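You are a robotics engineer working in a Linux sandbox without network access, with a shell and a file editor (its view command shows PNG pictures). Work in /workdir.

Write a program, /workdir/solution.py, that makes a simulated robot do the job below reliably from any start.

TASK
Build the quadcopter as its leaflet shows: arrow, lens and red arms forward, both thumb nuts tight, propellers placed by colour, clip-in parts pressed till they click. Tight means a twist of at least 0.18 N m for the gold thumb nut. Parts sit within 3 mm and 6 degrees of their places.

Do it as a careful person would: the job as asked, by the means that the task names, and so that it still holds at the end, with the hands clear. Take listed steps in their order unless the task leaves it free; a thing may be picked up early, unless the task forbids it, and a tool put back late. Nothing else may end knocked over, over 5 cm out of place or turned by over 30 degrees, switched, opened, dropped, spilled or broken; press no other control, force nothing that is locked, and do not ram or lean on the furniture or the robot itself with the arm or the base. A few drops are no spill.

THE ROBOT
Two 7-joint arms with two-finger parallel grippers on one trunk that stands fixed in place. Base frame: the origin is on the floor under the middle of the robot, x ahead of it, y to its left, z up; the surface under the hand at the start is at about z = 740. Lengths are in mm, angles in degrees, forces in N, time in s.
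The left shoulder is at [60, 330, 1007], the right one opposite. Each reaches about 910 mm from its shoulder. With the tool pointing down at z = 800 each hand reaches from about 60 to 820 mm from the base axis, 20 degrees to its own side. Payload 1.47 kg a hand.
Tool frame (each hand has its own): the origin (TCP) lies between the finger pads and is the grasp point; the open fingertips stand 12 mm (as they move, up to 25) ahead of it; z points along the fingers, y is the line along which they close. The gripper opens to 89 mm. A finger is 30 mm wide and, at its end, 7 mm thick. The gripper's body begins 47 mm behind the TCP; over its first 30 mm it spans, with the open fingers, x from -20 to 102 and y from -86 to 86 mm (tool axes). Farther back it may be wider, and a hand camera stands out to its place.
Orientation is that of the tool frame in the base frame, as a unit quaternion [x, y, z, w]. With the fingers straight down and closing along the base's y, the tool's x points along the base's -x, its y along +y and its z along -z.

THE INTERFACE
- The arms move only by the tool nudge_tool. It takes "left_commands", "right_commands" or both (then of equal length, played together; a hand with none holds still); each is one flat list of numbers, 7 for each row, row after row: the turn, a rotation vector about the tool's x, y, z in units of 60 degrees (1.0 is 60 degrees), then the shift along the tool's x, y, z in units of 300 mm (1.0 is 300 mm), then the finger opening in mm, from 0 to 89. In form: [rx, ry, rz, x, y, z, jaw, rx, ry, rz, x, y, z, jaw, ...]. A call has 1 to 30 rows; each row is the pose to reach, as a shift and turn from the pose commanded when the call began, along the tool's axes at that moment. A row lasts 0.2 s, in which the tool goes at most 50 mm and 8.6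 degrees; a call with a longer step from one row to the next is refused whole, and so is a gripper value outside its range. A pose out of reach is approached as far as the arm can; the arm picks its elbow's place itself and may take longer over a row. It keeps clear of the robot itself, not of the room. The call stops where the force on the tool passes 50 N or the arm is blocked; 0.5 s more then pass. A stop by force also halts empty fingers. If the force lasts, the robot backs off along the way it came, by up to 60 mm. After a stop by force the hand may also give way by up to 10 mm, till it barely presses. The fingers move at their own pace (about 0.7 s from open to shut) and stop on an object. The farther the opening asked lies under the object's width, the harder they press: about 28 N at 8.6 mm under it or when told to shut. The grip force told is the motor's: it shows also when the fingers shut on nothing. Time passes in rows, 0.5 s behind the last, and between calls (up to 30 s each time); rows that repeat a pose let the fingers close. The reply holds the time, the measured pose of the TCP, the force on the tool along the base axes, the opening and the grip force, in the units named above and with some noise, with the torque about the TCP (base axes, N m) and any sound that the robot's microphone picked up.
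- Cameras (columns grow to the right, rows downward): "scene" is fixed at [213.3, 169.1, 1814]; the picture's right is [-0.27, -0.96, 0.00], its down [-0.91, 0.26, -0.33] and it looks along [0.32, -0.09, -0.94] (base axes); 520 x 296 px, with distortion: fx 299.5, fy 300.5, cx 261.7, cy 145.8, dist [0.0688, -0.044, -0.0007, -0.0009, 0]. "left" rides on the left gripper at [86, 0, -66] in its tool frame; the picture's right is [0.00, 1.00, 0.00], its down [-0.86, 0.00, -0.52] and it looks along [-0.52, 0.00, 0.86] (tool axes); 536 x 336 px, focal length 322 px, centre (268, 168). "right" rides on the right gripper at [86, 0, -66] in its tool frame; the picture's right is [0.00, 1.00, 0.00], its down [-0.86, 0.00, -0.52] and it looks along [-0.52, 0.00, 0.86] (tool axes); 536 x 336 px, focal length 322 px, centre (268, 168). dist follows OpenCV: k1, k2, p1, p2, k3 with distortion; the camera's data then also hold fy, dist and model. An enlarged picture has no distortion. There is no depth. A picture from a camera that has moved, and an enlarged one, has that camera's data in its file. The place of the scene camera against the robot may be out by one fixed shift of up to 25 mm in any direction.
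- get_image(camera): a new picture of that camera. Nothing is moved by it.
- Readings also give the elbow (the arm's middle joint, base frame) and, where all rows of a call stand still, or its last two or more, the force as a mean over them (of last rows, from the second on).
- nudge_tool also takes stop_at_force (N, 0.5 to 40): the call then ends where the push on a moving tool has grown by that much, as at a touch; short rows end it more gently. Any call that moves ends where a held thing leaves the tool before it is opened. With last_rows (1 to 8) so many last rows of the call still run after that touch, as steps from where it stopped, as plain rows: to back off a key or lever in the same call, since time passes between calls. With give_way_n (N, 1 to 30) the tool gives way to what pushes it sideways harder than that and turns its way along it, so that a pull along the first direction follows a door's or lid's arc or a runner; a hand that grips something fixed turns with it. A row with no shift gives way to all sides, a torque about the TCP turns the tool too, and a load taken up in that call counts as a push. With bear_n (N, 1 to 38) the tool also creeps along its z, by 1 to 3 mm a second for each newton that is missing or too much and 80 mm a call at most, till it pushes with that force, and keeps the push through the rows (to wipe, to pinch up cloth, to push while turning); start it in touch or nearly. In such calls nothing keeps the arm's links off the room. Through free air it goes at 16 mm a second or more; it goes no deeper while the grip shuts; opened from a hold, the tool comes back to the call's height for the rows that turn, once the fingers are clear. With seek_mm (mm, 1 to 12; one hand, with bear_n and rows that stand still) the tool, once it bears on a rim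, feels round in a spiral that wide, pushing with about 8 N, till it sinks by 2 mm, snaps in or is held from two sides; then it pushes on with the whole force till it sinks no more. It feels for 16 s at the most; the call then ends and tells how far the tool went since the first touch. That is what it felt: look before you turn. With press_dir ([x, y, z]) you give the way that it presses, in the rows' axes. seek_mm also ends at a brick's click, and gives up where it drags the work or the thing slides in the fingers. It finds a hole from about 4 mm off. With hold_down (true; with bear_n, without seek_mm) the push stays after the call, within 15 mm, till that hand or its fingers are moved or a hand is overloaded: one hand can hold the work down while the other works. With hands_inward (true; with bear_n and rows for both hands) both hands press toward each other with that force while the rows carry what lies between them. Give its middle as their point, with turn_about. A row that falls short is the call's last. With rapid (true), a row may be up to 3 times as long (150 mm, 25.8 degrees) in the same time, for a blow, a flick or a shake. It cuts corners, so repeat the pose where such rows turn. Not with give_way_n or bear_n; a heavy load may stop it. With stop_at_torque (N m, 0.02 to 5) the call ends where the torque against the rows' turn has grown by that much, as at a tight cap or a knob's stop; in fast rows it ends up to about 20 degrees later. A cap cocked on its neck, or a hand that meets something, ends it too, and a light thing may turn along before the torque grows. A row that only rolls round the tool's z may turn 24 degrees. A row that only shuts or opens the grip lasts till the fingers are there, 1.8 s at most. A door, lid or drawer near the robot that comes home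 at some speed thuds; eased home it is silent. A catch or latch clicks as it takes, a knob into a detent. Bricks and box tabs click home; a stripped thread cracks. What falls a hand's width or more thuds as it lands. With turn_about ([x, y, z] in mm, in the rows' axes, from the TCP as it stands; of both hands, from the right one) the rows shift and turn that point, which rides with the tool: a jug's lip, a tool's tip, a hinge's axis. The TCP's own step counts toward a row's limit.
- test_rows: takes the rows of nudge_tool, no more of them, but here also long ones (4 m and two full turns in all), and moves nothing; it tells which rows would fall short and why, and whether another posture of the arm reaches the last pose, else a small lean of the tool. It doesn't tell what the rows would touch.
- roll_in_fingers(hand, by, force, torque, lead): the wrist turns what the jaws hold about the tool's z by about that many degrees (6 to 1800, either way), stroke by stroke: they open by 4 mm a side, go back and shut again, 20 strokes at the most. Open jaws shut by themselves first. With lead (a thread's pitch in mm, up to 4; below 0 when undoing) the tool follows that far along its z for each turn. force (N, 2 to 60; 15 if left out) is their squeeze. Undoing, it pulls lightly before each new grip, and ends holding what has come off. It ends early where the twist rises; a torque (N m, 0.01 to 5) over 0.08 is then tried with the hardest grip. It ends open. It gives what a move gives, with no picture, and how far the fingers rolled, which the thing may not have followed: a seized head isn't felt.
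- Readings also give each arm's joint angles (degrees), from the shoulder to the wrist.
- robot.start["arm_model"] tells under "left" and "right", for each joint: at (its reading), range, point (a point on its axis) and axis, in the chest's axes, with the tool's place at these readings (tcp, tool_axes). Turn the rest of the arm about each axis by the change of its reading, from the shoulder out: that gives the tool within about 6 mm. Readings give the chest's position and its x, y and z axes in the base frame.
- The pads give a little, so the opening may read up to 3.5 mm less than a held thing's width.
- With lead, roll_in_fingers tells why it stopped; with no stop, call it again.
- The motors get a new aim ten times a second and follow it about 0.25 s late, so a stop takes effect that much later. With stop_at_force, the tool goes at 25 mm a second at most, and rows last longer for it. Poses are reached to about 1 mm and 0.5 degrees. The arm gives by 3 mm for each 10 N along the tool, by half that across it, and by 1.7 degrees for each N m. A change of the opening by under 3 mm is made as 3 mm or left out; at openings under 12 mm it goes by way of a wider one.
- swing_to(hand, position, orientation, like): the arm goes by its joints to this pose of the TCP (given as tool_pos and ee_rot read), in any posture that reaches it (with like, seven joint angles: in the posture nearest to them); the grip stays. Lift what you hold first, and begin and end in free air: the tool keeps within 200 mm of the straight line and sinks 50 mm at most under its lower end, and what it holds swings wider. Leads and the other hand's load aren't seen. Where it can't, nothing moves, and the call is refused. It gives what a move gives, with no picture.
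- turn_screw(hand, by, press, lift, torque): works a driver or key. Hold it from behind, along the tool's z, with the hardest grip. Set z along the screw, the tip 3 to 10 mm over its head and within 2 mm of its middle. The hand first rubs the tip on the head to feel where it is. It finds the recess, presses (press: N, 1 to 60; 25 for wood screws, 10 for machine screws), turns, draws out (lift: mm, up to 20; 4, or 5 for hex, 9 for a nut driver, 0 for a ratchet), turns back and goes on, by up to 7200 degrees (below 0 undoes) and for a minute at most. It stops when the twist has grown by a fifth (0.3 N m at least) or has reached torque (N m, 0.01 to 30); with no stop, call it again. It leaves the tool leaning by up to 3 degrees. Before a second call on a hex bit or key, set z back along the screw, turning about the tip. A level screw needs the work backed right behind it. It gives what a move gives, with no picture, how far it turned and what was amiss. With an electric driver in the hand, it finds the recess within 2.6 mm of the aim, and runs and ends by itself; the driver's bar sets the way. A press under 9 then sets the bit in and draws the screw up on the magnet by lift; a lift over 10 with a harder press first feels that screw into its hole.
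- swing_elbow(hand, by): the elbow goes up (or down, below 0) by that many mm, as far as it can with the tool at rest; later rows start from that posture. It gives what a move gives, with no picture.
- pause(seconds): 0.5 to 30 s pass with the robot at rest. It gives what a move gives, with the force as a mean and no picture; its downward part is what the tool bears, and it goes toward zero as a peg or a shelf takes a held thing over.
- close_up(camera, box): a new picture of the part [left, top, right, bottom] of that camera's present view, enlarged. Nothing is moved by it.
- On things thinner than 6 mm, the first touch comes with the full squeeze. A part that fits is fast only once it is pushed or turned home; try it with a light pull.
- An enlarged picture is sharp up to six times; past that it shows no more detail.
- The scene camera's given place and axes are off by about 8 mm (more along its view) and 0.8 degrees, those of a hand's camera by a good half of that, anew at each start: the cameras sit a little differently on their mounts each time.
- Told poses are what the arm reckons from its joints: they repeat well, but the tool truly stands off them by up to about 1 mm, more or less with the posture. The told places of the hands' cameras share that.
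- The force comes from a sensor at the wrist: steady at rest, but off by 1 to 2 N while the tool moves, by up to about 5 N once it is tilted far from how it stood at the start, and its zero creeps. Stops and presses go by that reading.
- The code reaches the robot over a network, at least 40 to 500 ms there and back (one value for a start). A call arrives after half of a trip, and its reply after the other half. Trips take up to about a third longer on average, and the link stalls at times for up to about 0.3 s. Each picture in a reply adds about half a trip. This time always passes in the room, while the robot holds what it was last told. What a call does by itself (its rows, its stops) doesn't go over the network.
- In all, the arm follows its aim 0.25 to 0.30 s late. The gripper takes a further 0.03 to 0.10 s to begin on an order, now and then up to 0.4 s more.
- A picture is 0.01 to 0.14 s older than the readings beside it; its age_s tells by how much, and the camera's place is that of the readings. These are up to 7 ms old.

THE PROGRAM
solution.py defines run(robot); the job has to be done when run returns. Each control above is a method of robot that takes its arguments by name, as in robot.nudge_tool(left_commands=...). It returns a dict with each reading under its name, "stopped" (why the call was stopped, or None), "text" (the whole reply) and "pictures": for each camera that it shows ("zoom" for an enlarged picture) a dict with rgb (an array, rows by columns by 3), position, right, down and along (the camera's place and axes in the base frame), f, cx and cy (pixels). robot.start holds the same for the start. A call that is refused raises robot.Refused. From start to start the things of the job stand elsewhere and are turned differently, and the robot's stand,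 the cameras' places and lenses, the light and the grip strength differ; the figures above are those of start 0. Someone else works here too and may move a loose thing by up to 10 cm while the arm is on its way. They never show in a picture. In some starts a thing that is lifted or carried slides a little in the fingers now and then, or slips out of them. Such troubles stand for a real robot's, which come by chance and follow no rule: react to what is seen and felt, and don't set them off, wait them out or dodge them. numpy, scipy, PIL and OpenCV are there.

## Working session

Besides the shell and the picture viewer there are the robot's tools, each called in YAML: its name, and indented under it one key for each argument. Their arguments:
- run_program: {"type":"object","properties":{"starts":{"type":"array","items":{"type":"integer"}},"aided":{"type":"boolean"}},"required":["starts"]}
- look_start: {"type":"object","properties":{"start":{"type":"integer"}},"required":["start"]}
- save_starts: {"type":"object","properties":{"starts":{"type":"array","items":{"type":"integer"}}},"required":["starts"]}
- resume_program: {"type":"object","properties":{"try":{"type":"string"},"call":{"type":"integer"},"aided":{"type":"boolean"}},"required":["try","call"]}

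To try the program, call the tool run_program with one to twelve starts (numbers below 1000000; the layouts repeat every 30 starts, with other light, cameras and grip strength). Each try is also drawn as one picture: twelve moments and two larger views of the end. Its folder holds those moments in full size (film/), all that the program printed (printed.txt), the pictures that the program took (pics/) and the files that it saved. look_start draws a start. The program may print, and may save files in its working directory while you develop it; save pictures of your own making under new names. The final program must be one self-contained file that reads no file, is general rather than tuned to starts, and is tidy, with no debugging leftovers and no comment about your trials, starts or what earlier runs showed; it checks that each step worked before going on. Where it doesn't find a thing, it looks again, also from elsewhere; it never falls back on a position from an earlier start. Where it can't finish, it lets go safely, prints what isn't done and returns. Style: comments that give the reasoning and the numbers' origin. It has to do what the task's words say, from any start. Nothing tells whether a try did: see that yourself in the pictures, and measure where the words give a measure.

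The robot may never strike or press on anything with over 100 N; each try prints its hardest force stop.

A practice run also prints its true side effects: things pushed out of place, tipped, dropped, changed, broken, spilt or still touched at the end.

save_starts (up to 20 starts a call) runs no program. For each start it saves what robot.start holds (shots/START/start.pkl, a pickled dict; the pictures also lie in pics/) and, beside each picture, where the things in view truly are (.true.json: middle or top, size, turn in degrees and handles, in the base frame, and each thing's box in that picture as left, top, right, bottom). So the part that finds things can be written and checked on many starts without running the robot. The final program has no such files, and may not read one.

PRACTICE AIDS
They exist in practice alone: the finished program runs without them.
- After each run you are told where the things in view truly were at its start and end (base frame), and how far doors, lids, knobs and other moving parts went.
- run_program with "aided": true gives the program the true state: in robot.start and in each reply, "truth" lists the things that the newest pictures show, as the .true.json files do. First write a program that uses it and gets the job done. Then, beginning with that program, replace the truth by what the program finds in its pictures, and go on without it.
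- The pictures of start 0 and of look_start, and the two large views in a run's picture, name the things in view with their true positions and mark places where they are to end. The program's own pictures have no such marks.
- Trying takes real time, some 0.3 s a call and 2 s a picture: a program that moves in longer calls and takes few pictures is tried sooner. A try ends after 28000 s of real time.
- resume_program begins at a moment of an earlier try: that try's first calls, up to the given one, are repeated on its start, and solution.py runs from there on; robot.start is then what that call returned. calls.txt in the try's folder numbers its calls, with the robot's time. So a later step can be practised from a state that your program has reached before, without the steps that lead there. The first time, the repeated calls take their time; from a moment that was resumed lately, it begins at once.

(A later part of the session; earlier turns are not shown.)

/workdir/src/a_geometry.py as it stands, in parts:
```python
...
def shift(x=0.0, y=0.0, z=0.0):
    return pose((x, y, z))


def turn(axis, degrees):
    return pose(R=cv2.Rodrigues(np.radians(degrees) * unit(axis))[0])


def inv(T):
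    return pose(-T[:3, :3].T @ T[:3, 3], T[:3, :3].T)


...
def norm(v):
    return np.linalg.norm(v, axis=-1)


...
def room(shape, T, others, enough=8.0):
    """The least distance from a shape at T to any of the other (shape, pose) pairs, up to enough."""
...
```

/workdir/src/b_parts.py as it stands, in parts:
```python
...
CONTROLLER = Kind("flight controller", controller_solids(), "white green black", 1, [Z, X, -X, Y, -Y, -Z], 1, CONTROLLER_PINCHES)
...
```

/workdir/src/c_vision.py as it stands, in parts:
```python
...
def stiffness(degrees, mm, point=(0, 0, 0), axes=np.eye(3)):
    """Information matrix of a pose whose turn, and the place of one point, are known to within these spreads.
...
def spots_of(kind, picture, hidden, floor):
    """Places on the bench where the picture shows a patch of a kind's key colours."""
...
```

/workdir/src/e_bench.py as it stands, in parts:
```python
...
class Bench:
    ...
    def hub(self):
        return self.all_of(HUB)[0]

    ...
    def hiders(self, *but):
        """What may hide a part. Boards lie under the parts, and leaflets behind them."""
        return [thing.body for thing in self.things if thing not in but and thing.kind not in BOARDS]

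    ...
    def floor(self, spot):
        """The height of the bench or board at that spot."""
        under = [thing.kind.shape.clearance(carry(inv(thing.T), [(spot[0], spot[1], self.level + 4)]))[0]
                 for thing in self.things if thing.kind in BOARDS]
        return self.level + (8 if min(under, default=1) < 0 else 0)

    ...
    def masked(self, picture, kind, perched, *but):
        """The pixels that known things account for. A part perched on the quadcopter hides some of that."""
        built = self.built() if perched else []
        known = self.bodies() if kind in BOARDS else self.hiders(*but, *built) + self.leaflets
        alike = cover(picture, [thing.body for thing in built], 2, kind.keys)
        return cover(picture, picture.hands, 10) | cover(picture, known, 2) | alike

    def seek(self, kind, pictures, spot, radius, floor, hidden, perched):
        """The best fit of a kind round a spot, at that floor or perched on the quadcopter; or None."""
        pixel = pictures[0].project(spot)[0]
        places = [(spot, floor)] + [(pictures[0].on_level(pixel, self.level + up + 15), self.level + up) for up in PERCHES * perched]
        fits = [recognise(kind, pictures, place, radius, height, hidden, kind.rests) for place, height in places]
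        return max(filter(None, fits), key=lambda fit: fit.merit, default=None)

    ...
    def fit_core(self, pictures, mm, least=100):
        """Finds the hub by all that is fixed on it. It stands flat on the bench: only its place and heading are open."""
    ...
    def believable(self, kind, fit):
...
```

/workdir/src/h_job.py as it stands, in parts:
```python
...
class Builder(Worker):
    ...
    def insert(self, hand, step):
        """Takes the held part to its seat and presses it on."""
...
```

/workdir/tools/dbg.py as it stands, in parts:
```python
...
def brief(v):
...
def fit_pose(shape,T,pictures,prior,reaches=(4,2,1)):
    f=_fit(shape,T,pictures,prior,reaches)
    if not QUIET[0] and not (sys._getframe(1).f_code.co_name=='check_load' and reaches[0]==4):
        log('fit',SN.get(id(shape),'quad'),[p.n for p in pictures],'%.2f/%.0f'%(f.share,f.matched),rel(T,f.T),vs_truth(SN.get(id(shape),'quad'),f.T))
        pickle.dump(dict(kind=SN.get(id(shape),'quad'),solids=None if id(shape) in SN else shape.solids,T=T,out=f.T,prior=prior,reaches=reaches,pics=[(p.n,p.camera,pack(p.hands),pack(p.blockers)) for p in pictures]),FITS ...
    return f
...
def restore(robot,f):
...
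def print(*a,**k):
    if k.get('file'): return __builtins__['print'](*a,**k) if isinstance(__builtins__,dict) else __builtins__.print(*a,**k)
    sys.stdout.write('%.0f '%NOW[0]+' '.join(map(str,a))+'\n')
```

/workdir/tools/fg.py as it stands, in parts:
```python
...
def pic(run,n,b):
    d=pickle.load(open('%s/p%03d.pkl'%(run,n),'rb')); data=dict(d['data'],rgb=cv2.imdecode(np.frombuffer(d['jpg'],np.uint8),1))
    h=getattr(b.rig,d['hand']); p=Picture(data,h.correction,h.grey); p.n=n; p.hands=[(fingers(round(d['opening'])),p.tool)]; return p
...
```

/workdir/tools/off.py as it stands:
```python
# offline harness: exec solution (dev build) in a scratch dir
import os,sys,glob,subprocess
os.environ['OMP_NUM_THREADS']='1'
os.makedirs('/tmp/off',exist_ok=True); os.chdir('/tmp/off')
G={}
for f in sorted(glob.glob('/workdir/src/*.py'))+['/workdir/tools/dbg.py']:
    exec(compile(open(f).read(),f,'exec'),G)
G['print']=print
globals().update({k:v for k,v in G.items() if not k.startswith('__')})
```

```bash
cd /workdir && cat src/c_vision.py
```

```text
# ---------------------------------------------------------------------------
# Vision
# ---------------------------------------------------------------------------
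def ramp(value, zero, one):
    return np.clip((value - zero) / (one - zero), 0, 1)


def band(value, low, high, soft):
    return np.minimum(ramp(value, low - soft, low + soft), ramp(value, high + soft, high - soft))


# How much a pixel looks like each material, from its hue (degrees), its saturation and its
# brightness, all taken after the bench's grey has been scaled to (1, 1, 1).
LOOKS = {
    "teal": lambda h, s, v: band(h, 160, 196, 5) * ramp(s, 0.18, 0.34) * ramp(s * v, 0.05, 0.12),
    "green": lambda h, s, v: band(h, 95, 158, 5) * ramp(s, 0.14, 0.3) * ramp(v, 0.2, 0.35),
    "blue": lambda h, s, v: band(h, 203, 245, 5) * ramp(s, 0.25, 0.42) * ramp(s * v, 0.08, 0.16),
    "red": lambda h, s, v: band(wrap(h), -25, 8, 4) * ramp(s, 0.3, 0.5) * ramp(v, 0.2, 0.35),
    "orange": lambda h, s, v: band(wrap(h), 7, 26, 3) * ramp(s, 0.3, 0.5) * ramp(v, 0.5, 0.8),
    "copper": lambda h, s, v: band(h, 12, 55, 5) * ramp(s, 0.2, 0.35) * ramp(v, 0.25, 0.4),
    "gold": lambda h, s, v: band(h, 30, 62, 4) * ramp(s + np.clip(h - 34, 0, 12) / 30, 0.6, 0.72) * ramp(v, 0.25, 0.4),
    "white": lambda h, s, v: ramp(s, 0.3, 0.18) * ramp(v, 1.1, 1.3),
    "pale": lambda h, s, v: ramp(s, 0.42, 0.3) * ramp(v, 0.3, 0.55),
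    "black": lambda h, s, v: ramp(v, 0.62, 0.42) * ramp(s * v, 0.2, 0.12),
    "dark": lambda h, s, v: ramp(v, 1.15, 0.7) * ramp(s * v, 0.2, 0.12),
    "wood": lambda h, s, v: band(h, 24, 42, 3) * band(s, 0.25, 0.58, 0.04) * ramp(v, 0.3, 0.5),
    "paper": lambda h, s, v: band(h, 15, 60, 5) * band(s, 0.07, 0.26, 0.02) * ramp(v, 0.8, 1.0),
    "hole": lambda h, s, v: ramp(v, 1.2, 0.7),
    # A dark patch under 61 pixels wide on a brighter ground: not a shadow, which is wide or soft.
    "blot": lambda h, s, v: ramp(v / cv2.morphologyEx(v + 0.01, cv2.MORPH_CLOSE, np.ones((61, 61))), 0.85, 0.7) * LOOKS["dark"](h, s, v),
    "bench": lambda h, s, v: ramp(s, 0.2, 0.12) * band(v, 0.45, 1.3, 0.05),
    # White as it may look anywhere, also in the shadow of the hand.
    "lit": lambda h, s, v: ramp(s, 0.35, 0.2) * (0.6 * ramp(v, 0.25, 0.45) + 0.4 * ramp(v, 1.1, 1.3)),
}
# Greys: whether they are brighter or darker than what lies round them.
NEUTRAL = {"white": 1, "black": -1, "dark": -1, "hole": -1, "pale": 0}
DARK = ["black", "dark"]
# What a pixel of that colour counts when a whole part is matched; unlisted colours count 1.
TELLING = {"black": 0.6, "dark": 0.4, "pale": 0, "copper": 0, "hole": 0, "steel": 0, "foot": 0}


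class Picture:
    """A picture with the pose of its camera (axes: right, down, along)."""

    def __init__(self, data, correction, grey):
        self.f, self.centre = data["f"], np.array([data["cx"], data["cy"]])
        axes = np.array([data["right"], data["down"], data["along"]]).T
        self.told = pose(data["position"], Rotation.from_matrix(axes).as_matrix())
        self.camera, self.tool = self.told @ correction, self.told @ inv(LENS)
        self.raw, self.size = data["rgb"], np.array(data["rgb"].shape[1::-1])
        self.hands, self.blockers = [], []  # (shape, pose) of the fingers, and of all else that may hide a part
        self.balance(grey)

    def balance(self, grey):
        self.rgb = self.raw.astype(np.float32) / np.float32(grey)
        self.smooth = cv2.GaussianBlur(self.rgb, (0, 0), 0.8)
        self.hsv = cv2.split(cv2.cvtColor(self.smooth, cv2.COLOR_RGB2HSV))
        self.maps = {}

    def likeness(self, colour):
        if colour not in self.maps:
            like = LOOKS[colour](*self.hsv)
            if colour == "gold":  # a nut's flat faces can glare so that no colour is left in them
                like = np.maximum(like, ramp(self.raw[..., :2].min(2).astype(float), 240, 250))
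            self.maps[colour] = like.astype(np.float32)
        return self.maps[colour]

    def project(self, points):
        """Pixels (counted so that the first pixel's middle is 0) and depths of base-frame points."""
        local = carry(inv(self.camera), points)
        depth = np.maximum(local[..., 2], 1e-3)
        return local[..., :2] / depth[..., None] * self.f + self.centre - 0.5, depth

    def rays(self, pixels):
        flat = (np.asarray(pixels, float) + 0.5 - self.centre) / self.f
        return unit(np.concatenate([flat, np.ones_like(flat[..., :1])], -1)) @ self.camera[:3, :3].T

    def on_level(self, pixels, z):
        rays, eye = self.rays(pixels), self.camera[:3, 3]
        return eye + rays * ((z - eye[2]) / rays[..., 2:])

    def shows(self, pixels, margin=0):
        return np.all((pixels >= margin) & (pixels <= self.size - 1 - margin), axis=-1)


def sample(image, pixels):
    pixels = pixels.astype(np.float32)
    return cv2.remap(image, pixels[..., 0], pixels[..., 1], cv2.INTER_LINEAR, borderMode=cv2.BORDER_REPLICATE)


def in_line(other, shape, into, eye):
    """Whether the balls round two shapes overlap as seen from the eye; into leads to the other's frame."""
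    sight, aside = shape.middle - eye, carry(inv(into), other.middle) - eye
    share = max(0, aside @ sight / (sight @ sight))
    return norm(aside - share * sight) < other.radius + share * shape.radius


def outline(shape, T, picture):
    """The points of a shape where the picture should show a change of colour.

    These are the rims of its solids as seen from the camera. Two rays, just inside and just
    outside each, tell whether it is in view and which colours meet there. White sides lie in
    shade and look like the bench, so of white solids the rims of the lit faces are taken.
    """
    eye, colours = carry(inv(T), picture.camera[:3, 3]), np.array(shape.colours)
    edges = shape.edges
    normals = edges[:, 6:12].reshape(-1, 2, 3)
    counts = ((edges[:, None, :3] - eye) * normals).sum(2) < 0
    white = colours[edges[:, 13].astype(int)] == "white"
    counts[white] &= normals[white] @ T[2, :3] > 0.6
    rim = (counts[:, 0] != counts[:, 1]) & picture.shows(picture.project(carry(T, edges[:, :3]))[0], 3)
    edges, white, face = edges[rim], white[rim], counts[rim].argmax(1)
    near, far = (normals[rim][np.arange(len(edges)), k] for k in (face, 1 - face))
    view = edges[:, :3] - eye
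    across = np.cross(unit(view), edges[:, 3:6])
    length = edges[:, 12] * norm(across)
    outward = far - near * (near * far).sum(1, keepdims=True)
    across = unit(across) * np.sign((across * outward).sum(1))[:, None]
    rays = unit(np.vstack([view - 0.2 * across, view + 0.2 * across]))
    reach, solid = shape.cast(eye, rays)
    colour = np.where(np.isfinite(reach), colours[solid], "")
    own = colours[edges[:, 13].astype(int)]
    count, distance = len(edges), norm(view)
    drops = white & (np.abs(((eye + rays[count:] * np.minimum(reach[count:], 1e4)[:, None] - edges[:, :3]) * near).sum(1)) > 0.05)
    keep = (colour[:count] == own) & (reach[:count] > distance - 8) & ((colour[count:] != own) | drops)
    keep &= np.isin(own, list(LOOKS)) & (length > 0.1) & (reach[count:] > distance - 1.5)
    index, backdrop, faint = np.flatnonzero(keep), reach[count:].copy(), np.zeros(count, bool)
    for other, place in picture.hands + picture.blockers:
        into = inv(place) @ T
        if not len(index) or not in_line(other, shape, into, eye):
            continue
        # A wider berth here: the other thing's place is known less well than the shape itself.
        beside = unit(np.vstack([view[index] + s * 0.8 * across[index] for s in (-1, 1)]))
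        depth, solid = (v.reshape(2, -1) for v in other.cast(carry(into, eye), beside @ into[:3, :3].T))
        nearer = depth[1] < backdrop[index]
        backdrop[index[nearer]] = depth[1, nearer]
        faint[index[nearer]] = np.isin(np.array(other.colours)[solid[1, nearer]], DARK) & np.isin(own[index[nearer]], DARK)
        index = index[depth.min(0) > distance[index] - 1]
    # Black before black shows no edge, and a search for it would only find some other one.
    index = index[~faint[index]]
    return edges[index, :3], across[index], length[index], own[index], colour[count:][index]


def find_edges(shape, T, picture, reach):
    """Seeks each point of the outline within reach (mm) across its edge.

    A find is a plane through the camera in which the point has to lie. Returned are the points
    (shape's frame), the planes' normals (base frame), each point's length of edge and how
    clearly it was found (0 to 1).
    """
    points, across, length, inside, outside = outline(shape, T, picture)
    if not len(points):
        return points, across, length, length
    pixels, depth = picture.project(carry(T, points))
    normal = unit(picture.project(carry(T, points + 0.1 * across))[0] - pixels)
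    tangent = normal[:, ::-1] * (1, -1)
    scale = picture.f / np.median(depth)
    half = int(np.clip(reach * scale, 3, 60))
    side = int(np.clip(0.6 * scale, 2, 4))
    steps = np.arange(-half - side, half + side + 1)
    line = pixels[:, None] + steps[None, :, None] * normal[:, None]
    offsets = [t * tangent[:, None] * np.clip(0.4 * scale, 0.7, 2.5) for t in (-1, 0, 1)]
    # The square root evens out the contrast of dark and bright edges.
    profile = np.sqrt(sum(sample(picture.smooth, line + offset) for offset in offsets) / 3 + 0.02)
    slope = norm(profile[:, side + 1:1 - side] - profile[:, side - 1:-side - 1])
    fits = np.zeros_like(slope)
    for colour, beyond in set(zip(inside, outside)):
        rows = (inside == colour) & (outside == beyond)
        like = sample(picture.likeness("lit" if colour == "white" else colour), line[rows])
        within, without = like[:, :-2 * side], like[:, 2 * side:]
        if colour in NEUTRAL:
            # Greys can't be told from the bench by their hue; the step's sign has to serve.
            step = (profile[rows, :-2 * side] - profile[rows, 2 * side:]).mean(2) * NEUTRAL[colour]
            fits[rows] = within * (ramp(step, 0.0, 0.06) if NEUTRAL[colour] else 1)
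            if colour == "white":
                fits[rows] = np.maximum(fits[rows], within * ramp(without, 0.3, 0.1))
        else:
            fits[rows] = within * (1 - 0.85 * without)
        if beyond in LOOKS and beyond != "white":
            fits[rows] *= 0.3 + 0.7 * sample(picture.likeness(beyond), line[rows])[:, 2 * side:]
    peak = np.zeros_like(slope, bool)
    peak[:, 1:-1] = (slope[:, 1:-1] >= slope[:, :-2]) & (slope[:, 1:-1] > slope[:, 2:])
    clear = peak * fits * slope / (slope + 0.03) * ramp(slope, 0.01, 0.025) * picture.shows(line[:, side:-side], 1)
    best = np.clip((clear * (1 - 0.5 * (steps[side:-side] / half) ** 2)).argmax(1), 1, 2 * half - 1)
    rows = np.arange(len(points))
    a, b, c = (slope[rows, best + k] for k in (-1, 0, 1))
    found = pixels + normal * (best - half + np.clip(0.5 * (a - c) / np.minimum(a - 2 * b + c, -1e-6), -1, 1))[:, None]
    planes = unit(np.cross(picture.rays(found - tangent), picture.rays(found + tangent)))
    planes *= np.sign((planes * (across @ T[:3, :3].T)).sum(1))[:, None]
    return points, planes, length, clear[rows, best]


class Fit:
    """A fitted pose: T, its information matrix (shape's frame), and the length and share of
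    the outline that lies on edges of the pictures."""

    def __init__(self, T, information, matched, expected):
        self.T, self.information = T, information
        self.matched, self.expected, self.share = matched, expected, matched / max(expected, 1e-6)
        self.merit = self.share * np.sqrt(matched)


def stiffness(degrees, mm, point=(0, 0, 0), axes=np.eye(3)):
    """Information matrix of a pose whose turn, and the place of one point, are known to within these spreads.

    They are one number or three each, for the rows of axes.
    """
    a, b, c = point
    lever = np.block([[axes, np.zeros((3, 3))], [axes @ [[0, c, -b], [-c, 0, a], [b, -a, 0]], axes]])
    return lever.T @ np.diag(np.r_[np.radians(degrees) * np.ones(3), mm * np.ones(3)] ** -2.0) @ lever


def fit_pose(shape, T, pictures, prior, reaches=(4, 2, 1)):
    """Moves the shape from T until its outline lies on the pictures' edges.

    prior is the information matrix of the first T, in the shape's frame.
    """
    # Blur makes a part look a little fatter or thinner, which would pass for nearness. So how far
    # all edges lie out, counted in their spreads, is a seventh unknown.
    first, swell, known = T, 0.0, np.diag([0.0] * 6 + [0.5])
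    known[:6, :6] = prior
    for reach in reaches:
        finds = [(picture, find_edges(shape, T, picture, reach)) for picture in pictures]
        points, planes, length, clear = (np.concatenate([find[k] for _, find in finds]) for k in range(4))
        eyes = np.vstack([np.tile(picture.camera[:3, 3], (len(find[0]), 1)) for picture, find in finds])
        pixel = np.concatenate([norm(carry(T, find[0]) - picture.camera[:3, 3]) / picture.f for picture, find in finds])
        # An edge is good to a third of a pixel, and the models to about 0.15 mm; the errors
        # along 10 mm of one edge are taken to be one and the same.
        spread = np.hypot(0.15, 0.35 * pixel)
        for soften in (0.5, 0.3, 0.15, 0.08):
            miss = ((carry(T, points) - eyes) * planes).sum(1) + swell * spread
            local = planes @ T[:3, :3]
            J = np.c_[np.cross(points, local), local, spread]
            weight = clear * length / 10 / spread ** 2 / (1 + (miss / (1.5 * spread + soften * reach)) ** 2) ** 2
            information = (J.T * weight) @ J
            step = np.linalg.solve(information + known, -(J.T * weight) @ miss - known @ np.r_[twist(inv(first) @ T), swell])
            T, swell = T @ untwist(step[:6]), np.clip(swell + step[6], -1.5, 1.5)
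    miss = ((carry(T, points) - eyes) * planes).sum(1) + swell * spread
    matched = (length * ramp(clear, 0.05, 0.3) * ramp(np.abs(miss), 3.5 * spread, 2 * spread)).sum()
    information = information[:6, :6] - np.outer(information[6, :6], information[6, :6]) / (information + known)[6, 6]
    return Fit(T, information, matched, length.sum())


def paint(shape, T, picture, scale, values, canvas, origin=(0, 0)):
    """Draws a shape's solids, lowest first, each with the value of its colour."""
    eye = picture.camera[:3, 3]
    corners = [carry(T, points) for _, points in shape.solids]
    ends = np.cumsum([len(points) for points in corners])
    pixels = np.split((picture.project(np.vstack(corners))[0] + 0.5) * scale - 0.5 - origin, ends[:-1])
    toward = unit(unit(eye - T[:3, 3]) + 2 * Z)
    for i in np.argsort([points.mean(0) @ toward for points in corners]):
        if shape.colours[i] in values:
            hull = cv2.convexHull(np.clip(pixels[i] * 16, -1e6, 1e6).astype(np.int32))
            cv2.fillConvexPoly(canvas, hull, values[shape.colours[i]], shift=4)
    return canvas


def cover(picture, items, margin, colours=None):
    """Mask of the pixels that these (shape, pose) pairs, or their solids of these colours, hide; widened by margin."""
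    mask = np.zeros(picture.size[::-1], np.uint8)
    for shape, T in items:
        if carry(inv(picture.camera) @ T, shape.middle)[2] > 20:
            paint(shape, T, picture, 1.0, dict.fromkeys(colours or shape.colours, 1), mask)
    return cv2.dilate(mask, np.ones((2 * margin + 1,) * 2, np.uint8))


def lying(kind, up, yaw, x, y, floor):
    """The pose of a part that rests on the floor with its middle over (x, y)."""
    T = turn(Z, yaw) @ swing(up, Z)
    T[:3, 3] = np.array([x, y, 0]) - carry(T, kind.shape.middle)
    T[2, 3] += floor - carry(T, kind.shape.points)[:, 2].min()
    return T


def match_coarse(kind, picture, spot, radius, floor, hidden, rests):
    """Tries a kind in all its rests and headings within radius of a spot.

    Each try is drawn and slid over the picture's colours at 1.5 mm to the pixel. Returned are
    (score, pose, rest's number), best first; a score is the area in mm2 that fits less the area
    that doesn't.
    """
    centre, depth = picture.project(np.array([spot[0], spot[1], floor + 15]))
    scale = min(1.0, depth / picture.f / 1.5)
    mm = depth / picture.f / scale
    slack, half = int(radius / mm) + 1, int(kind.shape.radius * 1.2 / mm) + 4
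    origin = np.round((centre + 0.5) * scale - 0.5) - half
    colours = [colour for colour in dict.fromkeys(kind.shape.colours) if TELLING.get(colour, 1)]
    values = {colour: colours.index(colour) + 1 if colour in colours else 255 for colour in kind.shape.colours}
    window = np.float32([[scale, 0, (scale - 1) / 2 - origin[0] + slack], [0, scale, (scale - 1) / 2 - origin[1] + slack]])
    votes = []
    for colour in colours:
        vote = (2 * picture.likeness(colour) - 0.8) * (1 - hidden) * np.float32(TELLING.get(colour, 1))
        vote = cv2.blur(vote, (round(1 / scale),) * 2)
        votes.append(cv2.warpAffine(vote, window, (2 * (half + slack) + 1,) * 2))
    tries = []
    for number, up in enumerate(rests):
        upright = abs(up[2]) > 0.99
        span = 360 if not upright else 360 / kind.folds if kind.folds else 1
        for yaw in np.arange(0, span, np.clip(400 / kind.shape.radius, 5, 15)):
            T = lying(kind, up, yaw, spot[0], spot[1], floor)
            labels = paint(kind.shape, T, picture, scale, values, np.zeros((2 * half + 1,) * 2, np.uint8), origin)
            x, y, w, h = cv2.boundingRect(labels)
            if not w:
                continue
            score = sum(cv2.matchTemplate(vote[y:y + h + 2 * slack, x:x + w + 2 * slack],
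                                          (labels[y:y + h, x:x + w] == i + 1).astype(np.float32), cv2.TM_CCORR)
                        for i, vote in enumerate(votes))
            _, best, _, place = cv2.minMaxLoc(score)
            middle = carry(T, kind.shape.middle)
            moved = picture.on_level(picture.project(middle)[0] + (np.array(place) - slack) / scale, middle[2])
            tries.append((best * mm ** 2, pose(moved - middle) @ T, number))
    return sorted(tries, key=lambda entry: -entry[0])


def loose_prior(T, degrees, mm, height):
    """Information of a pose whose height is known better than its place on the bench."""
    up = T[2, :3]
    prior = stiffness(degrees, mm)
    prior[3:, 3:] += np.outer(up, up) / height ** 2
    return prior


def recognise(kind, pictures, spot, radius, floor, hidden, rests):
    """The best fit of a kind near a spot, or None. The first picture is the one searched."""
    tries = match_coarse(kind, pictures[0], spot, radius, floor, hidden, rests)
    best, taken = None, []
    for score, T, rest in tries:
        if score < 0.55 * tries[0][0] or score < 20 or len(taken) >= 7:
            break
        alike = [other for other, number in taken if number == rest]
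        if len(alike) >= 2 or any(gap(T, other)[1] < 40 for other in alike):
            continue
        taken.append((T, rest))
        fit = fit_pose(kind.shape, T, pictures[:1], loose_prior(T, 6, 8, 3), (6, 4, 2))
        if fit.share > 0.25:
            fit = fit_pose(kind.shape, fit.T, pictures, loose_prior(T, 8, 8, 6), (7, 4, 2, 1))
        # An unusual rest has to fit clearly better than the usual one.
        fit.merit *= 0.95 if rest else 1
        if best is None or fit.merit > best.merit:
            best = fit
    return best


def patches(mask):
    """The pixels of each connected patch of a mask, as rows of (column, row)."""
    count, labels, stats, _ = cv2.connectedComponentsWithStats(mask)
    return [np.argwhere(labels == i)[:, ::-1] for i in range(1, count) if stats[i, cv2.CC_STAT_AREA] > 15]


def spots_of(kind, picture, hidden, floor):
    """Places on the bench where the picture shows a patch of a kind's key colours."""
    mm = (picture.camera[2, 3] - floor) / picture.f
    spots = []
    for key in kind.keys:
        mask = ((picture.likeness("blot" if key == "black" else key) > 0.5) & (hidden == 0)).astype(np.uint8)
        for pixels in patches(cv2.morphologyEx(mask, cv2.MORPH_CLOSE, np.ones((int(4 / mm) + 1,) * 2, np.uint8))):
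            # At least a hundredth of the square round a board, at most what three of the parts could cover.
            if max(40, 0.04 * kind.shape.radius ** 2 * (kind in BOARDS)) < len(pixels) * mm ** 2 < 3 * kind.shape.radius ** 2:
                spots.append(picture.on_level(pixels.mean(0), floor + 15))
    return spots


def printed(centre, pictures):
    """Whether there is print on the 22 by 44 mm round a pose's origin; the battery's covers a sixth of that."""
    x, y = np.meshgrid(np.arange(-11, 11, 0.5), np.arange(-22, 22, 0.5))
    faces = [sample(picture.hsv[2], picture.project(carry(centre, np.dstack([x, y, 0 * x])))[0]) for picture in pictures]
    return any((face < 0.85 * cv2.blur(face, (15, 15))).mean() > 0.05 for face in faces)


def bench_grey(pictures):
    """The colour of the bare bench, which fills most of any picture from above."""
    rgb = np.vstack([picture.raw[::4, ::4].reshape(-1, 3) for picture in pictures]).astype(float)
    return np.median(rgb[(np.ptp(rgb, axis=1) < 0.25 * rgb.max(1)) & (rgb.max(1) > 70)], axis=0)
```

```bash
cd /workdir && cat tools/vf.py | head -50; cat tools/mos.py; cat tools/fg.py | head -30; python3 tools/vf.py 030_202 68:quad 69:quad 70:quad 49:quad -r; sed -n 1,217p src/b_parts.py | grep -n "CONTROLLER" -A22 | head -70
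```

```text
# vf.py RUNDIR PICNUM[:kindprefix]... [-r refit] [-s scale] [-c cols] [-n no overlay]: shows the last fit that used each picture
import sys; sys.path.insert(0,'/workdir/tools')
from dev import *
S=load_src(); KN={k.name:k for k in S['PARTS']+S['BOARDS']}
def pic(run,n):
    d=pk('%s/p%03d.pkl'%(run,n)); data=dict(d['data'],rgb=cv2.imdecode(np.frombuffer(d['jpg'],np.uint8),1))
    p=S['Picture'](data,d['correction'],d['grey']); p.n=n; p.hands=[(S['fingers'](round(d['opening'])),p.tool)]; return p
def unpack(L): return [(KN[s].shape if isinstance(s,str) else S['Shape'](s),T) for s,T in L]
def fits(run):
    f=open(run+'/fits.pkl','rb'); L=[]
    while True:
        try: L.append(pickle.load(f))
        except Exception: return L
def pics_of(run,F):
    L=[]
    for n,cam,hands,bl in F['pics']:
        p=pic(run,n); p.camera=cam; p.hands=unpack(hands); p.blockers=unpack(bl); L.append(p)
    return L
def rel(A,B):
    v=S['twist'](S['inv'](A)@B); return 'd%s r%s'%(v[3:].round(1),np.degrees(v[:3]).round(1))
def rundir(r): return r if os.path.isdir(r) else glob.glob('/workdir/runs/'+r.replace('_','_start') if '_' in r else '/workdir/runs/'+r+'*')[0]
if __name__=='__main__':
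    a=sys.argv[1:]; opt=lambda k,d:(lambda i:(a.pop(i),float(a.pop(i)))[1])(a.index(k)) if k in a else d
    flag=lambda k:(a.remove(k) or True) if k in a else False
    sc=opt('-s',1.4); cols=int(opt('-c',2)); refit=flag('-r'); no=flag('-n')
    run=rundir(a[0]); FS=fits(run); ims=[]
    for w in a[1:]:
        n,_,k=w.partition(':'); n=int(n)
        c=[F for F in FS if n in [q[0] for q in F['pics']] and F['kind'].startswith(k)]
        if not c or no: p=pic(run,n); ims.append(draw(S,p,[],sc)); continue
        F=c[0 if refit else -1]; P=pics_of(run,F); T=F['out']; sh=KN[F['kind']].shape if F['kind'] in KN else S['Shape'](F['solids'])
        if refit:
            f=S['fit_pose'](sh,F['T'],P,F['prior'],F['reaches']); T=f.T; print(n,F['kind'],'%.2f/%.0f'%(f.share,f.matched),rel(F['T'],T))
        ims.append(draw(S,[p for p in P if p.n==n][0],[(sh,T)],sc,1.5))
    grid(ims,cols)
import sys; sys.path.insert(0,'/workdir/tools')
from vf import *
def mosaic(run,res=3):
    st=pk(glob.glob(run+'/s_hub_*')[0]); P=[pic(run,n) for n in range(1,7)]
    for p in P:
        h=pk('%s/p%03d.pkl'%(run,p.n))['hand']; c,g,_=st['hands'][h]; p.camera=p.told@c; p.balance(g)
    xs=np.arange(1000,180,-res); ys=np.arange(760,-760,-res)
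    G=np.dstack([*np.meshgrid(ys,xs)[::-1],np.full((len(xs),len(ys)),st['level'])])
    out=np.zeros(G.shape,np.float32); best=np.full(G.shape[:2],1e9)
    for p in P:
        px=p.project(G)[0]; hid=S['sample'](S['cover'](p,p.hands,10),px)>0
        d=np.where(p.shows(px)&~hid,np.linalg.norm(px-p.centre,axis=-1),1e9); m=d<best
        out[m]=S['sample'](p.rgb,px)[m]; best[m]=d[m]
    return out,P,G,st
if __name__=='__main__':
    ims=[]
    for r in sys.argv[1:]:
        o=mosaic(rundir(r))[0]; im=np.clip(o*140,0,255).astype(np.uint8)[...,::-1].copy()
        for y in (400,-400,0): cv2.line(im,((760-y)//3,0),((760-y)//3,300),(0,255,255),1)
        cv2.putText(im,r,(5,15),0,.5,(0,0,255),2); ims.append(im)
    grid(ims,3)
import sys; sys.path.insert(0,'/workdir/tools')
from off import *
def pic(run,n,b):
    d=pickle.load(open('%s/p%03d.pkl'%(run,n),'rb')); data=dict(d['data'],rgb=cv2.imdecode(np.frombuffer(d['jpg'],np.uint8),1))
    h=getattr(b.rig,d['hand']); p=Picture(data,h.correction,h.grey); p.n=n; p.hands=[(fingers(round(d['opening'])),p.tool)]; return p
if __name__=='__main__':
  ims=[]
  for f in sys.argv[1:]:
    f='/workdir/'+f; b=restore(None,f); run=os.path.dirname(f); P=[pic(run,n,b) for n in range(1,7)]
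    b.bench.find_foreign(P); im=np.full((200,330,3),255,np.uint8); px=lambda p:(int(165-p[1]/5),int(200-p[0]/5))
    for p in b.bench.foreign: cv2.circle(im,px(p),0,(0,0,255),-1)
    site=b.planner.site(); site=b.bench.hub.T if site is None else site
    b.bench.kept_free=[(s.kind.shape,site@s.seats[0]) for s in STEPS]
    for s,T in b.bench.bodies()+b.bench.kept_free:
        for p in carry(T,s.probes): cv2.circle(im,px(p),0,(90,90,90),-1)
    n=[]
    for h in b.rig.hands:
        sp=b.planner.free_spots(h,RED_ARM); n.append(len(sp))
        for p in sp: cv2.circle(im,px(p),15,(0,160,0),1)
    cv2.putText(im,run.split('start')[1]+str(n),(3,195),0,.45,(0,0,0)); im[:,-1]=0; im[-1]=0; ims.append(im)
  while len(ims)%5: ims.append(ims[0]*0)
  cv2.imwrite('/workdir/view/m.png',np.vstack([np.hstack(ims[i:i+5]) for i in range(0,len(ims),5)]))
68 quad 0.63/2293 d[-0.4  0.4  0.2] r[0.1 0.  0.1]
69 quad 0.63/2293 d[-0.4  0.4  0.2] r[0.1 0.  0.1]
70 quad 0.63/2293 d[-0.4  0.4  0.2] r[0.1 0.  0.1]
49 quad 0.56/1146 d[-0.1 -0.3  1.1] r[ 0.2 -0.1  0.1]
154:CONTROLLER_PINCHES = [Pinch((0, 0, 11), X, 32, (0, 13, 4)), Pinch((0, 0, 11), Y, 32, (13, 0, 4)),
155-                      Pinch((0, 0, 5), X, 32, (0, 13, 4), 0.5, False), Pinch((0, 0, 5), Y, 32, (13, 0, 4), 0.5, False),
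156-                      Pinch((0, 0, 8), Z, 16, (13, 13, 0), 1, False)]
157-
158-ARM_BOARD = Kind("arm board", arm_board_solids(), "wood", 1, [Z], 2)
159-PROPELLER_BOARD = Kind("propeller board", propeller_board_solids(), "wood", 1, [Z], 2)
160-HUB = Kind("hub plate", hub_solids(), "teal", 1, [Z], 1, HUB_PINCHES)
161-PLATE = Kind("top plate", plate_solids(), "teal", 1, [Z], 2, PLATE_PINCHES)
162-RED_ARM = Kind("red arm", arm_solids("red"), "red", 2, [Z, Y, -Y], 1, ARM_PINCHES)
163-WHITE_ARM = Kind("white arm", arm_solids("white"), "white", 2, [Z, Y, -Y], 1, ARM_PINCHES)
164-ORANGE = Kind("orange propeller", propeller_solids("orange", -1), "orange", 2, [Z, Y, -Z], 2, PROPELLER_PINCHES)
165-GREEN = Kind("green propeller", propeller_solids("green", 1), "green", 2, [Z, Y, -Z], 2, PROPELLER_PINCHES)
166-BATTERY = Kind("battery", battery_solids(), "gold", 1, [Z, X, -X, Y, -Y, -Z], 2, BATTERY_PINCHES)
167-NUT = Kind("thumb nut", nut_solids(), "gold", 2, [Z, -Z, X], 0, NUT_PINCHES)
168-CAMERA = Kind("nose camera", camera_solids(), "blue", 1, [Z, X, -X, Y, -Y, -Z], 1, CAMERA_PINCHES)
169-MAST = Kind("GPS mast", mast_solids(), "black", 1, [X, (1, 0, 0.25), -Z], 0, MAST_PINCHES)
170:CONTROLLER = Kind("flight controller", controller_solids(), "white green black", 1, [Z, X, -X, Y, -Y, -Z], 1, CONTROLLER_PINCHES)
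171-PROPELLERS, ARMS = [ORANGE, GREEN], [RED_ARM, WHITE_ARM]
172-# Large things come first, so that their pixels are not taken for small ones.
173:PARTS = [HUB, PLATE, RED_ARM, WHITE_ARM, ORANGE, GREEN, BATTERY, NUT, CAMERA, MAST, CONTROLLER]
174-BOARDS = [ARM_BOARD, PROPELLER_BOARD]
175-
176-
177-# ---------------------------------------------------------------------------
178-# The hand, in the tool frame
179-# ---------------------------------------------------------------------------
180-LENS = pose((86.4, 0, -66.1), Rotation.from_matrix([[0, -0.8559, -0.5171], [1, 0, 0], [0, -0.5171, 0.8559]]).as_matrix())
181-
182-
183-def tip_reach(opening):
184-    """How far the fingertips stand ahead of the TCP; felt by touching the bench."""
185-    return float(np.interp(opening, [0, 20, 35, 50, 70, 89], [24.6, 25, 24.3, 22.5, 18.2, 12]))
186-
187-
188-def finger_solids(opening):
189-    """Pad, its backing and the links of both fingers."""
190-    tip, half = tip_reach(opening), opening / 2
191-    elbow = np.interp(opening, [0, 20, 89], [56, 62, 88]), np.interp(opening, [0, 20, 89], [-38, -42, -68])
192-    solids = []
193-    for s in (-1, 1):
194-        solids += [prism(rectangle(30, 7, 0, s * (half + 3.5)), tip - 40, tip),
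195-                   prism(rectangle(18, 6.5, 0, s * (half + 10.2)), tip - 40, tip - 8),
```

View /workdir/view/m.png

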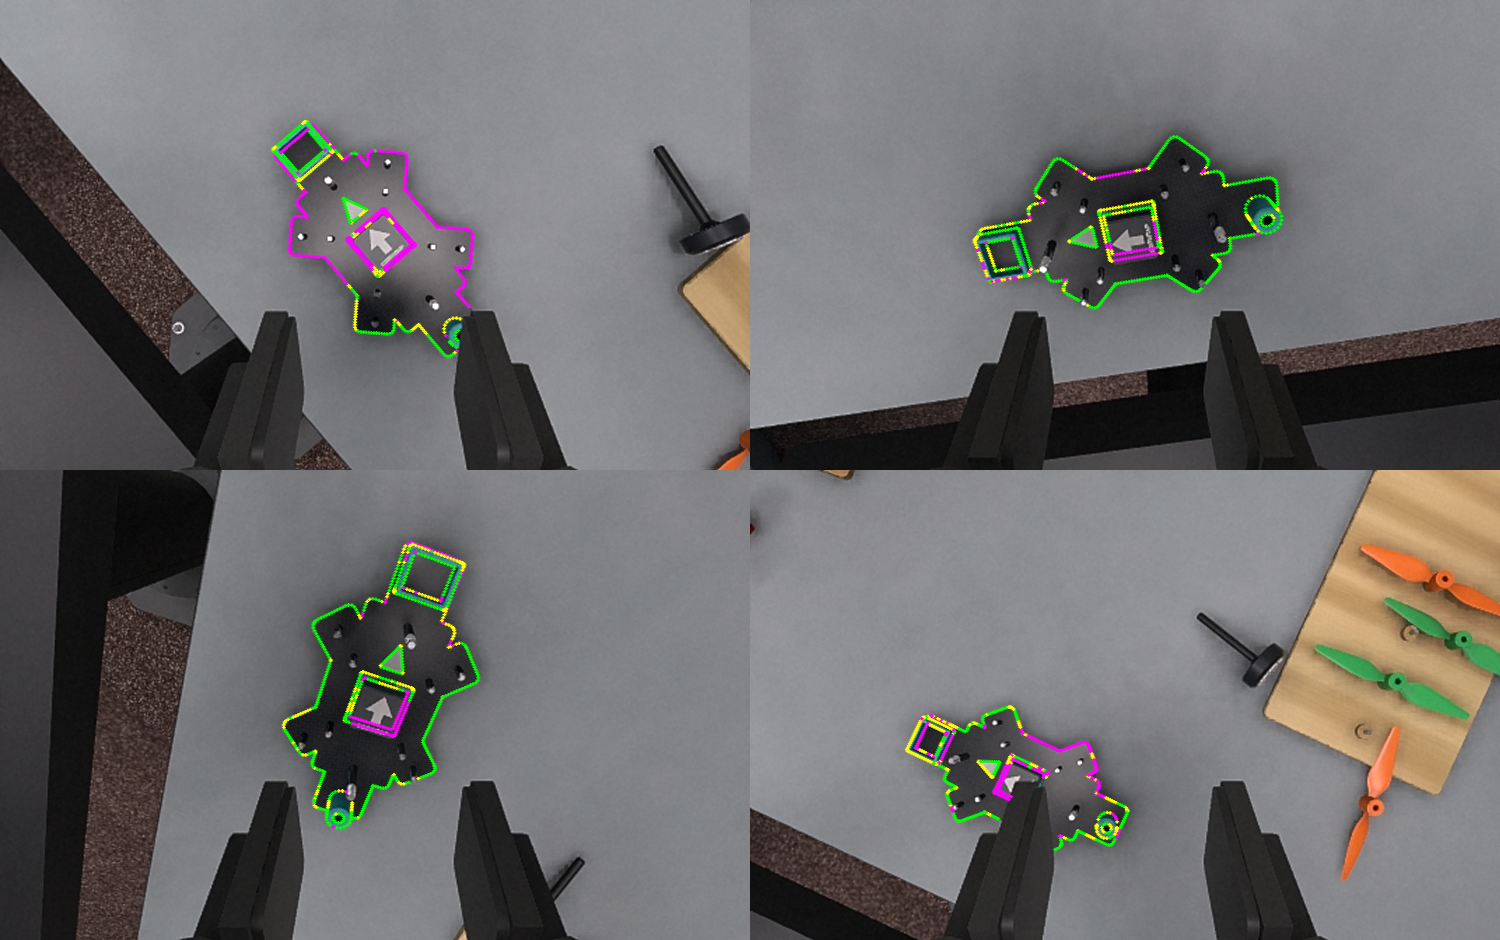

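```bash
cd /workdir && sed -n 1,153p src/b_parts.py
```

```text
# ---------------------------------------------------------------------------
# The kit. All measures were taken from enlarged pictures of its parts. Each part's z points up
# and its y forward when it is in place, and its origin lies in its underside.
# ---------------------------------------------------------------------------
def disc(diameter, z, x=0.0, y=0.0):
    """A hole's mouth, as a flat mark."""
    return "hole", prism(circle(diameter, x, y, 12), z, z + 0.02)


def level(outline, z):
    return [(x, y, z) for x, y in outline]


def hub_solids():
    plate = [prism(outline, 8.6, 12) for outline in (
        rectangle(79.8, 60), rectangle(59.7, 131.7, corner=4), rectangle(37.7, 204.6, 0, 2.5, 4))]
    plate += [carry(turn(Z, a), prism(rectangle(29.7, 137.6, corner=4), 8.6, 12)) for a in (45, -45)]
    pins = [carry(turn(Z, a), prism(circle(5, r, 0, 8), 12, 29)) for a in (45, 135, 225, 315) for r in (37.5, 58.5)]
    studs = [prism(circle(6, 0, y, 8), 12, 48.5) for y in (-56, 56)]
    return ([("black", solid) for solid in plate] + [("steel", solid) for solid in pins + studs]
            + walls(36.55, 36.55, 1.85, 12, 17.3) + walls(32.7, 28.5, 2.95, 12, 21.5, 90)
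            + [("teal", prism(circle(17.7, 0, -87), 12, 33.2)), disc(8.3, 33.2, 0, -87),
               ("white", prism([(-8.3, 25.8), (8.3, 25.8), (0, 44.5)], 12, 12.8)),
               ("foot", prism(rectangle(14, 186), 0, 8.6))])


def arm_solids(colour):
    """x runs outward; the holes at -62.5 and -41.5 go on the pins, the motor stands at 50."""
    beam = prism([(-34.6, -9), (-34.6, 9)], 15, 34) + prism([(38, -9), (38, 9)], 22.6, 34)
    dots = [("copper", carry(shift(50) @ turn(Z, a), prism(circle(3.9, 8.85, 0, 10), 52.4, 52.42))) for a in range(0, 360, 60)]
    return [(colour, prism(rectangle(35.2, 21.9, -52.2, 0, 2), 12.1, 34)), (colour, beam),
            (colour, prism(circle(31.6, 50), 23.5, 34)), ("foot", prism(rectangle(8, 10, 51), 0, 23.5)),
            ("steel", prism(circle(26, 50), 34, 37.6)), ("black", prism(circle(27.4, 50), 37.6, 48.9)),
            ("pale", prism(circle(27.4, 50), 48.9, 49.7) + level(circle(22.7, 50), 52.4)),
            ("steel", prism(circle(5, 50, 0, 8), 52.4, 62)), disc(5.7, 34, -62.5), disc(5.7, 34, -41.5)] + dots


BLADE_LEVEL = 5.25  # 2 mm under the middle of a propeller's hub, which alone tells its top from its underside


def propeller_solids(colour, hand):
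    """The blades lie along x; hand is the sense of their pitch."""
    stations = [(7, 6.6, 4), (13, 9.2, 4.6), (20, 16.1, 6.3), (28, 18.5, 5.5), (40, 16.4, 3.6), (58, 11.1, 1.6),
                (76, 5.9, 0.7)]  # radius, chord, rise across the chord
    cuts = [[(r, u * chord / 2, BLADE_LEVEL + hand * u * rise / 2 + v / 2) for u in (-1, 1) for v in (-1, 1)]
            for r, chord, rise in stations]
    blades = [(colour, carry(turn(Z, a), cuts[i] + cuts[i + 1])) for a in (0, 180) for i in range(len(cuts) - 1)]
    return [(colour, bevelled(circle(15.6), 0, 14.5, 0.3)), disc(5.2, 14.5), disc(5.2, -0.02)] + blades


def plate_solids():
    corners = [(45.9, 43.5), (44.2, 47), (17.3, 66.8), (14.3, 67.8)]
    outline = [(a * x, b * y) for a in (-1, 1) for b in (-1, 1) for x, y in corners]
    return [("black", prism(outline, 0, 3))] + walls(41.05, 74.9, 3.1, 3, 14)


def controller_solids():
    return [("dark", bevelled(rectangle(32, 32, corner=3), 0, 16, 1)), ("green", prism(rectangle(32, 32, corner=3), -0.02, 0)),
            ("white", prism([(-9.2, 0.9), (9.2, 0.9), (0, 13.1)], 16, 16.02)),
            ("white", prism(rectangle(6.2, 9, 0, -3.6), 16, 16.02))]


def battery_solids():
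    def piece(width, height, y0, y1):
        return carry(shift(z=13) @ turn(X, -90), prism(rectangle(width, height, corner=2), y0, y1))
    return [("gold", piece(34.3, 26.4, -27, 27)), ("black", piece(33.7, 26, 27, 33.8)),
            ("black", piece(33.7, 26, -33.8, -27))]


def camera_solids():
    lens = carry(shift(z=20.5) @ turn(X, -90), prism(circle(13.8), 10, 20.8))
    return [("blue", bevelled(rectangle(25.7, 21.7, corner=2), 0, 30.2, 1)), ("black", lens)]


def nut_solids():
    return [("gold", prism(circle(25.7), 12, 21.7)), ("gold", prism(circle(15.9), 0.2, 12)),
            disc(6.6, 21.7), disc(6.6, 0.18)]


def mast_solids():
    return [("black", prism(circle(7.5, sides=12), 1, 71) + level(circle(5.5, sides=12), 0)),
            ("black", level(circle(7.5, sides=12), 66.6) + level(circle(15.2, sides=12), 71.1)),
            ("black", prism(circle(43.6), 71.1, 81.4) + level(circle(37.7), 84.4))]


def arm_board_solids():
    """With the block for the arms' roots and two rails for the top plate."""
    return [("wood", prism(rectangle(330, 170, corner=4), 0, 8)), ("wood", prism(rectangle(216, 42, -49, -51), 8, 20)),
            ("wood", prism(rectangle(86, 10, 111, 35), 8, 18)), ("wood", prism(rectangle(86, 10, 111, -35), 8, 18))]


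def propeller_board_solids():
    """With four pegs on spacers and a holder for the mast."""
    solids = [("wood", prism(rectangle(330, 180, corner=4), 0, 8)), ("wood", prism(circle(24, 130, -60, 12), 8, 28))]
    for x in (-140, -90, -40, 10):
        solids += [("wood", prism(circle(14, x, 0, 8), 8, 14)), ("steel", prism(circle(4, x, 0, 6), 14, 25))]
    return solids


class Pinch:
    """A place where the fingers can take a part.

    middle and half give the box of the part that lies between the pads, across the line along
    which they close. cost ranks the pinches of a part; only a firm one can press the part home.
    """

    def __init__(self, middle, across, width, half, cost=0.0, firm=True):
        self.middle, self.across, self.width = np.array(middle, float), unit(across), width
        self.half, self.cost, self.firm = np.array(half, float), cost, firm


class Kind:
    """A kind of part.

    keys: the colours by which it is first noticed. rests: the part's directions that can point up
    when it lies still, the usual one first. folds: how many turns about z look the same (0 for a
    round part).
    """

    def __init__(self, name, solids, keys, count, rests, folds, pinches=()):
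        self.name, self.shape, self.keys, self.count = name, Shape(solids), keys.split(), count
        self.rests, self.folds, self.pinches = unit(rests), folds, pinches
        # On top of other things it may also lie on an edge or upside down, though hardly on end.
        ups = unit([v for v in itertools.product((0, 1, -1), repeat=3) if 0 < np.abs(v).sum() < 3 and (folds or v[0] >= v[1] == 0)])
        self.tumbles = [*self.rests] + [up for up in ups if np.ptp(self.shape.points @ up) < 80 and (self.rests @ up).max() < 0.9]


def all_round(z, width, half, cost=0.0, firm=True):
    return [Pinch((0, 0, z), carry(turn(Z, a), Y), width, (0, 0, half), cost, firm) for a in range(0, 180, 15)]


HUB_PINCHES = [Pinch((0, 0, 10.3), X, 80, (0, 15, 1.7)), Pinch((0, -84, 10.3), X, 37.7, (0, 15, 1.7), 2),
               Pinch((0, 86, 10.3), X, 37.7, (0, 15, 1.7), 2)]
PLATE_PINCHES = ([Pinch((0, y, 9), X, 41, (0, 15, 5), abs(y) / 25) for y in (0, -14, 14, -28, 28)]
                 + [Pinch((x, 0, 9), Y, 75, (8, 0, 5), 0.5 + abs(x) / 25) for x in (0, -13, 13)]
                 + [Pinch((0, y, 1.5), Z, 3, (12, 8, 0), 2, False) for y in (-58, 58)])
# The motor is an arm's heavy end: held by its root, the arm droops.
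ARM_PINCHES = ([Pinch((x, 0, 27), Y, 18, (15, 0, 6), cost) for x, cost in ((-16, 0), (0, 0.3), (16, 0.6))]
               + [Pinch((-52, 0, 25), Y, 22, (15, 0, 9), 2.5), Pinch((50, 0, 28.7), Y, 31.6, (0, 0, 5), 1.5, False)]
               + [Pinch((x, 0, 34 - width / 2), Z, width, (15, 9, 0), cost, False)
                  for x, width, cost in ((18, 15, 1), (-16, 18.6, 2), (-52, 22, 4))])
# A blade is taken by its faces only: held edge to edge it would flip over between the pads.
PROPELLER_PINCHES = ([Pinch((0, 0, 7.3), Y, 15.6, (0, 0, 7)), Pinch((0, 0, 7.3), Z, 14.5, (6, 6, 0), 1, False)]
                     + [Pinch((x, 0, BLADE_LEVEL), Z, 5, (12, 6, 0), 2, False) for x in (-45, 45)]
                     + all_round(14, 15.6, 0.5, 2, False)[2::2])
BATTERY_PINCHES = ([Pinch((0, y, 17), X, 34.3, (0, 12, 7), abs(y) / 20) for y in (0, -12, 12, -24, 24)]
                   + [Pinch((0, 0, 17), Y, 67.6, (12, 0, 7), 0.6), Pinch((0, 0, 13), Z, 26.4, (14, 20, 0), 1, False)])
NUT_PINCHES = all_round(16.9, 25.7, 4.8) + all_round(5.5, 15.9, 5.3, 0.5, False) + [Pinch((0, 0, 11), Z, 21.5, (6, 6, 0), 2, False)]
CAMERA_PINCHES = [Pinch((0, 0, 21), X, 25.7, (0, 9, 8)), Pinch((0, 5, 20.5), Y, 31.7, (6, 0, 6), 1.5),
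                  Pinch((0, 0, 15.1), Z, 30.2, (10, 9, 0), 1, False)]
MAST_PINCHES = all_round(76.3, 43.6, 5) + all_round(40, 7.5, 15, 1, False)
```

```bash
cd /workdir && cat > /tmp/t1.py <<'EOF'
import sys; sys.path.insert(0,'/workdir/tools')
from fg import *
run='/workdir/runs/030_start202'; b=restore(None,run+'/s_look_171.pkl'); bench=b.bench
N=[pic(run,k,b) for k in (68,69,70)]; bench.fit_core(N,3)
for p in N: p.blockers=bench.hiders()
k=CONTROLLER
for a in (0,90,180,270):
  for up in (0,3,6):
    f=fit_pose(k.shape,bench.hub.T@shift(z=12+up)@turn(Z,a),N,stiffness(2,1.5),(3,2,1,.7)); print(a,up,'%.2f/%.0f'%(f.share,f.matched),brief(inv(bench.hub.T)@f.T),bench.believable(k,f),room(k.shape,f.T,[bench.hub.body]))
for p in N:
    hid=bench.masked(p,k,True)
    for s in spots_of(k,p,hid,bench.level+4):
        if norm(s[:2]-bench.hub.T[:2,3])<120:
            f=bench.seek(k,[p]+[q for q in N if q is not p],s,20,bench.floor(s),hid,True)
            print(p.n,s,f and ('%.2f/%.0f'%(f.share,f.matched),brief(inv(bench.hub.T)@f.T)))
EOF
python3 /tmp/t1.py
```

```text
0 0 0.72/243 [-0.1 -0.  13.6] y0 t0 True 0.2875804901123047
0 3 0.74/246 [ 0. -0. 14.] y0 t0 True 0.3219261169433594
0 6 0.75/250 [ 0.1 -0.  14.3] y0 t0 True 0.26957130432128906
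90 0 0.32/113 [ 0.8  0.1 12.7] y90 t1 True -0.4735574722290039
90 3 0.36/129 [ 0.6 -0.3 15. ] y90 t0 True -0.22166824340820312
90 6 0.47/183 [ 0.2 -0.4 18. ] y90 t0 True 0.5307007431983948
180 0 0.26/88 [-0.8  0.5 12.2] y-180 t0 True -0.43294525146484375
180 3 0.38/125 [ 0.1 -0.2 15.4] y180 t0 True 0.11749458312988281
180 6 0.48/185 [ 0.2 -0.2 18.3] y-180 t0 True 0.8997458815574646
270 0 0.28/83 [-0.8 -0.2 12.5] y-90 t1 True -0.5220193862915039
270 3 0.33/110 [-0.4 -0.  15.6] y-90 t0 True -0.011808395385742188
270 6 0.52/202 [ 0.2 -0.4 18.3] y-90 t0 True 0.8723029494285583
68 [403.7 115.3 758.7] ('0.24/15', '[29.1 58.5 71. ] y119 t90')
68 [426.1  56.7 758.7] ('0.23/23', '[53.5  1.8 35.2] y-91 t92')
68 [356.5 113.6 758.7] ('0.23/18', '[-35.2  61.3  58.8] y67 t91')
68 [424.8  24.5 758.7] ('0.24/20', '[51.2  6.8 21.3] y46 t88')
68 [334.1  57.6 758.7] ('0.18/16', '[-55.6   0.7  21.1] y-90 t89')
68 [410.3 -26.2 758.7] ('0.40/92', '[ 43.6 -53.4  18.3] y-149 t85')
68 [331.9  18.2 758.7] ('0.19/29', '[-51.8 -53.8  25.3] y-120 t44')
68 [340.2 -19.9 758.7] ('0.13/21', '[-50.2 -38.2  61.5] y-61 t44')
69 [359.  -35.2 758.7] ('0.11/13', '[-14.2 -72.8  65.6] y-90 t92')
69 [358.8 116.6 758.7] ('0.23/36', '[18.1 74.4 37.8] y87 t3')
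69 [337.1  42.1 758.7] ('0.14/13', '[-15.9  -1.3  71.3] y79 t90')
70 [398.5 130.6 758.7] ('0.15/49', '[25.4 86.2 61.1] y86 t97')
70 [345.8 113.5 758.7] ('0.24/23', '[-21.6  83.5  21.2] y78 t87')
70 [331.1  47.3 758.7] ('0.06/10', '[-60.    9.2  11.3] y-135 t45')
70 [424.6  42.3 758.7] ('0.15/14', '[41.5 27.2 58.8] y-90 t89')
70 [402.7 -32.2 758.7] ('0.18/18', '[ 27.6 -70.9  29.8] y-170 t92')
```

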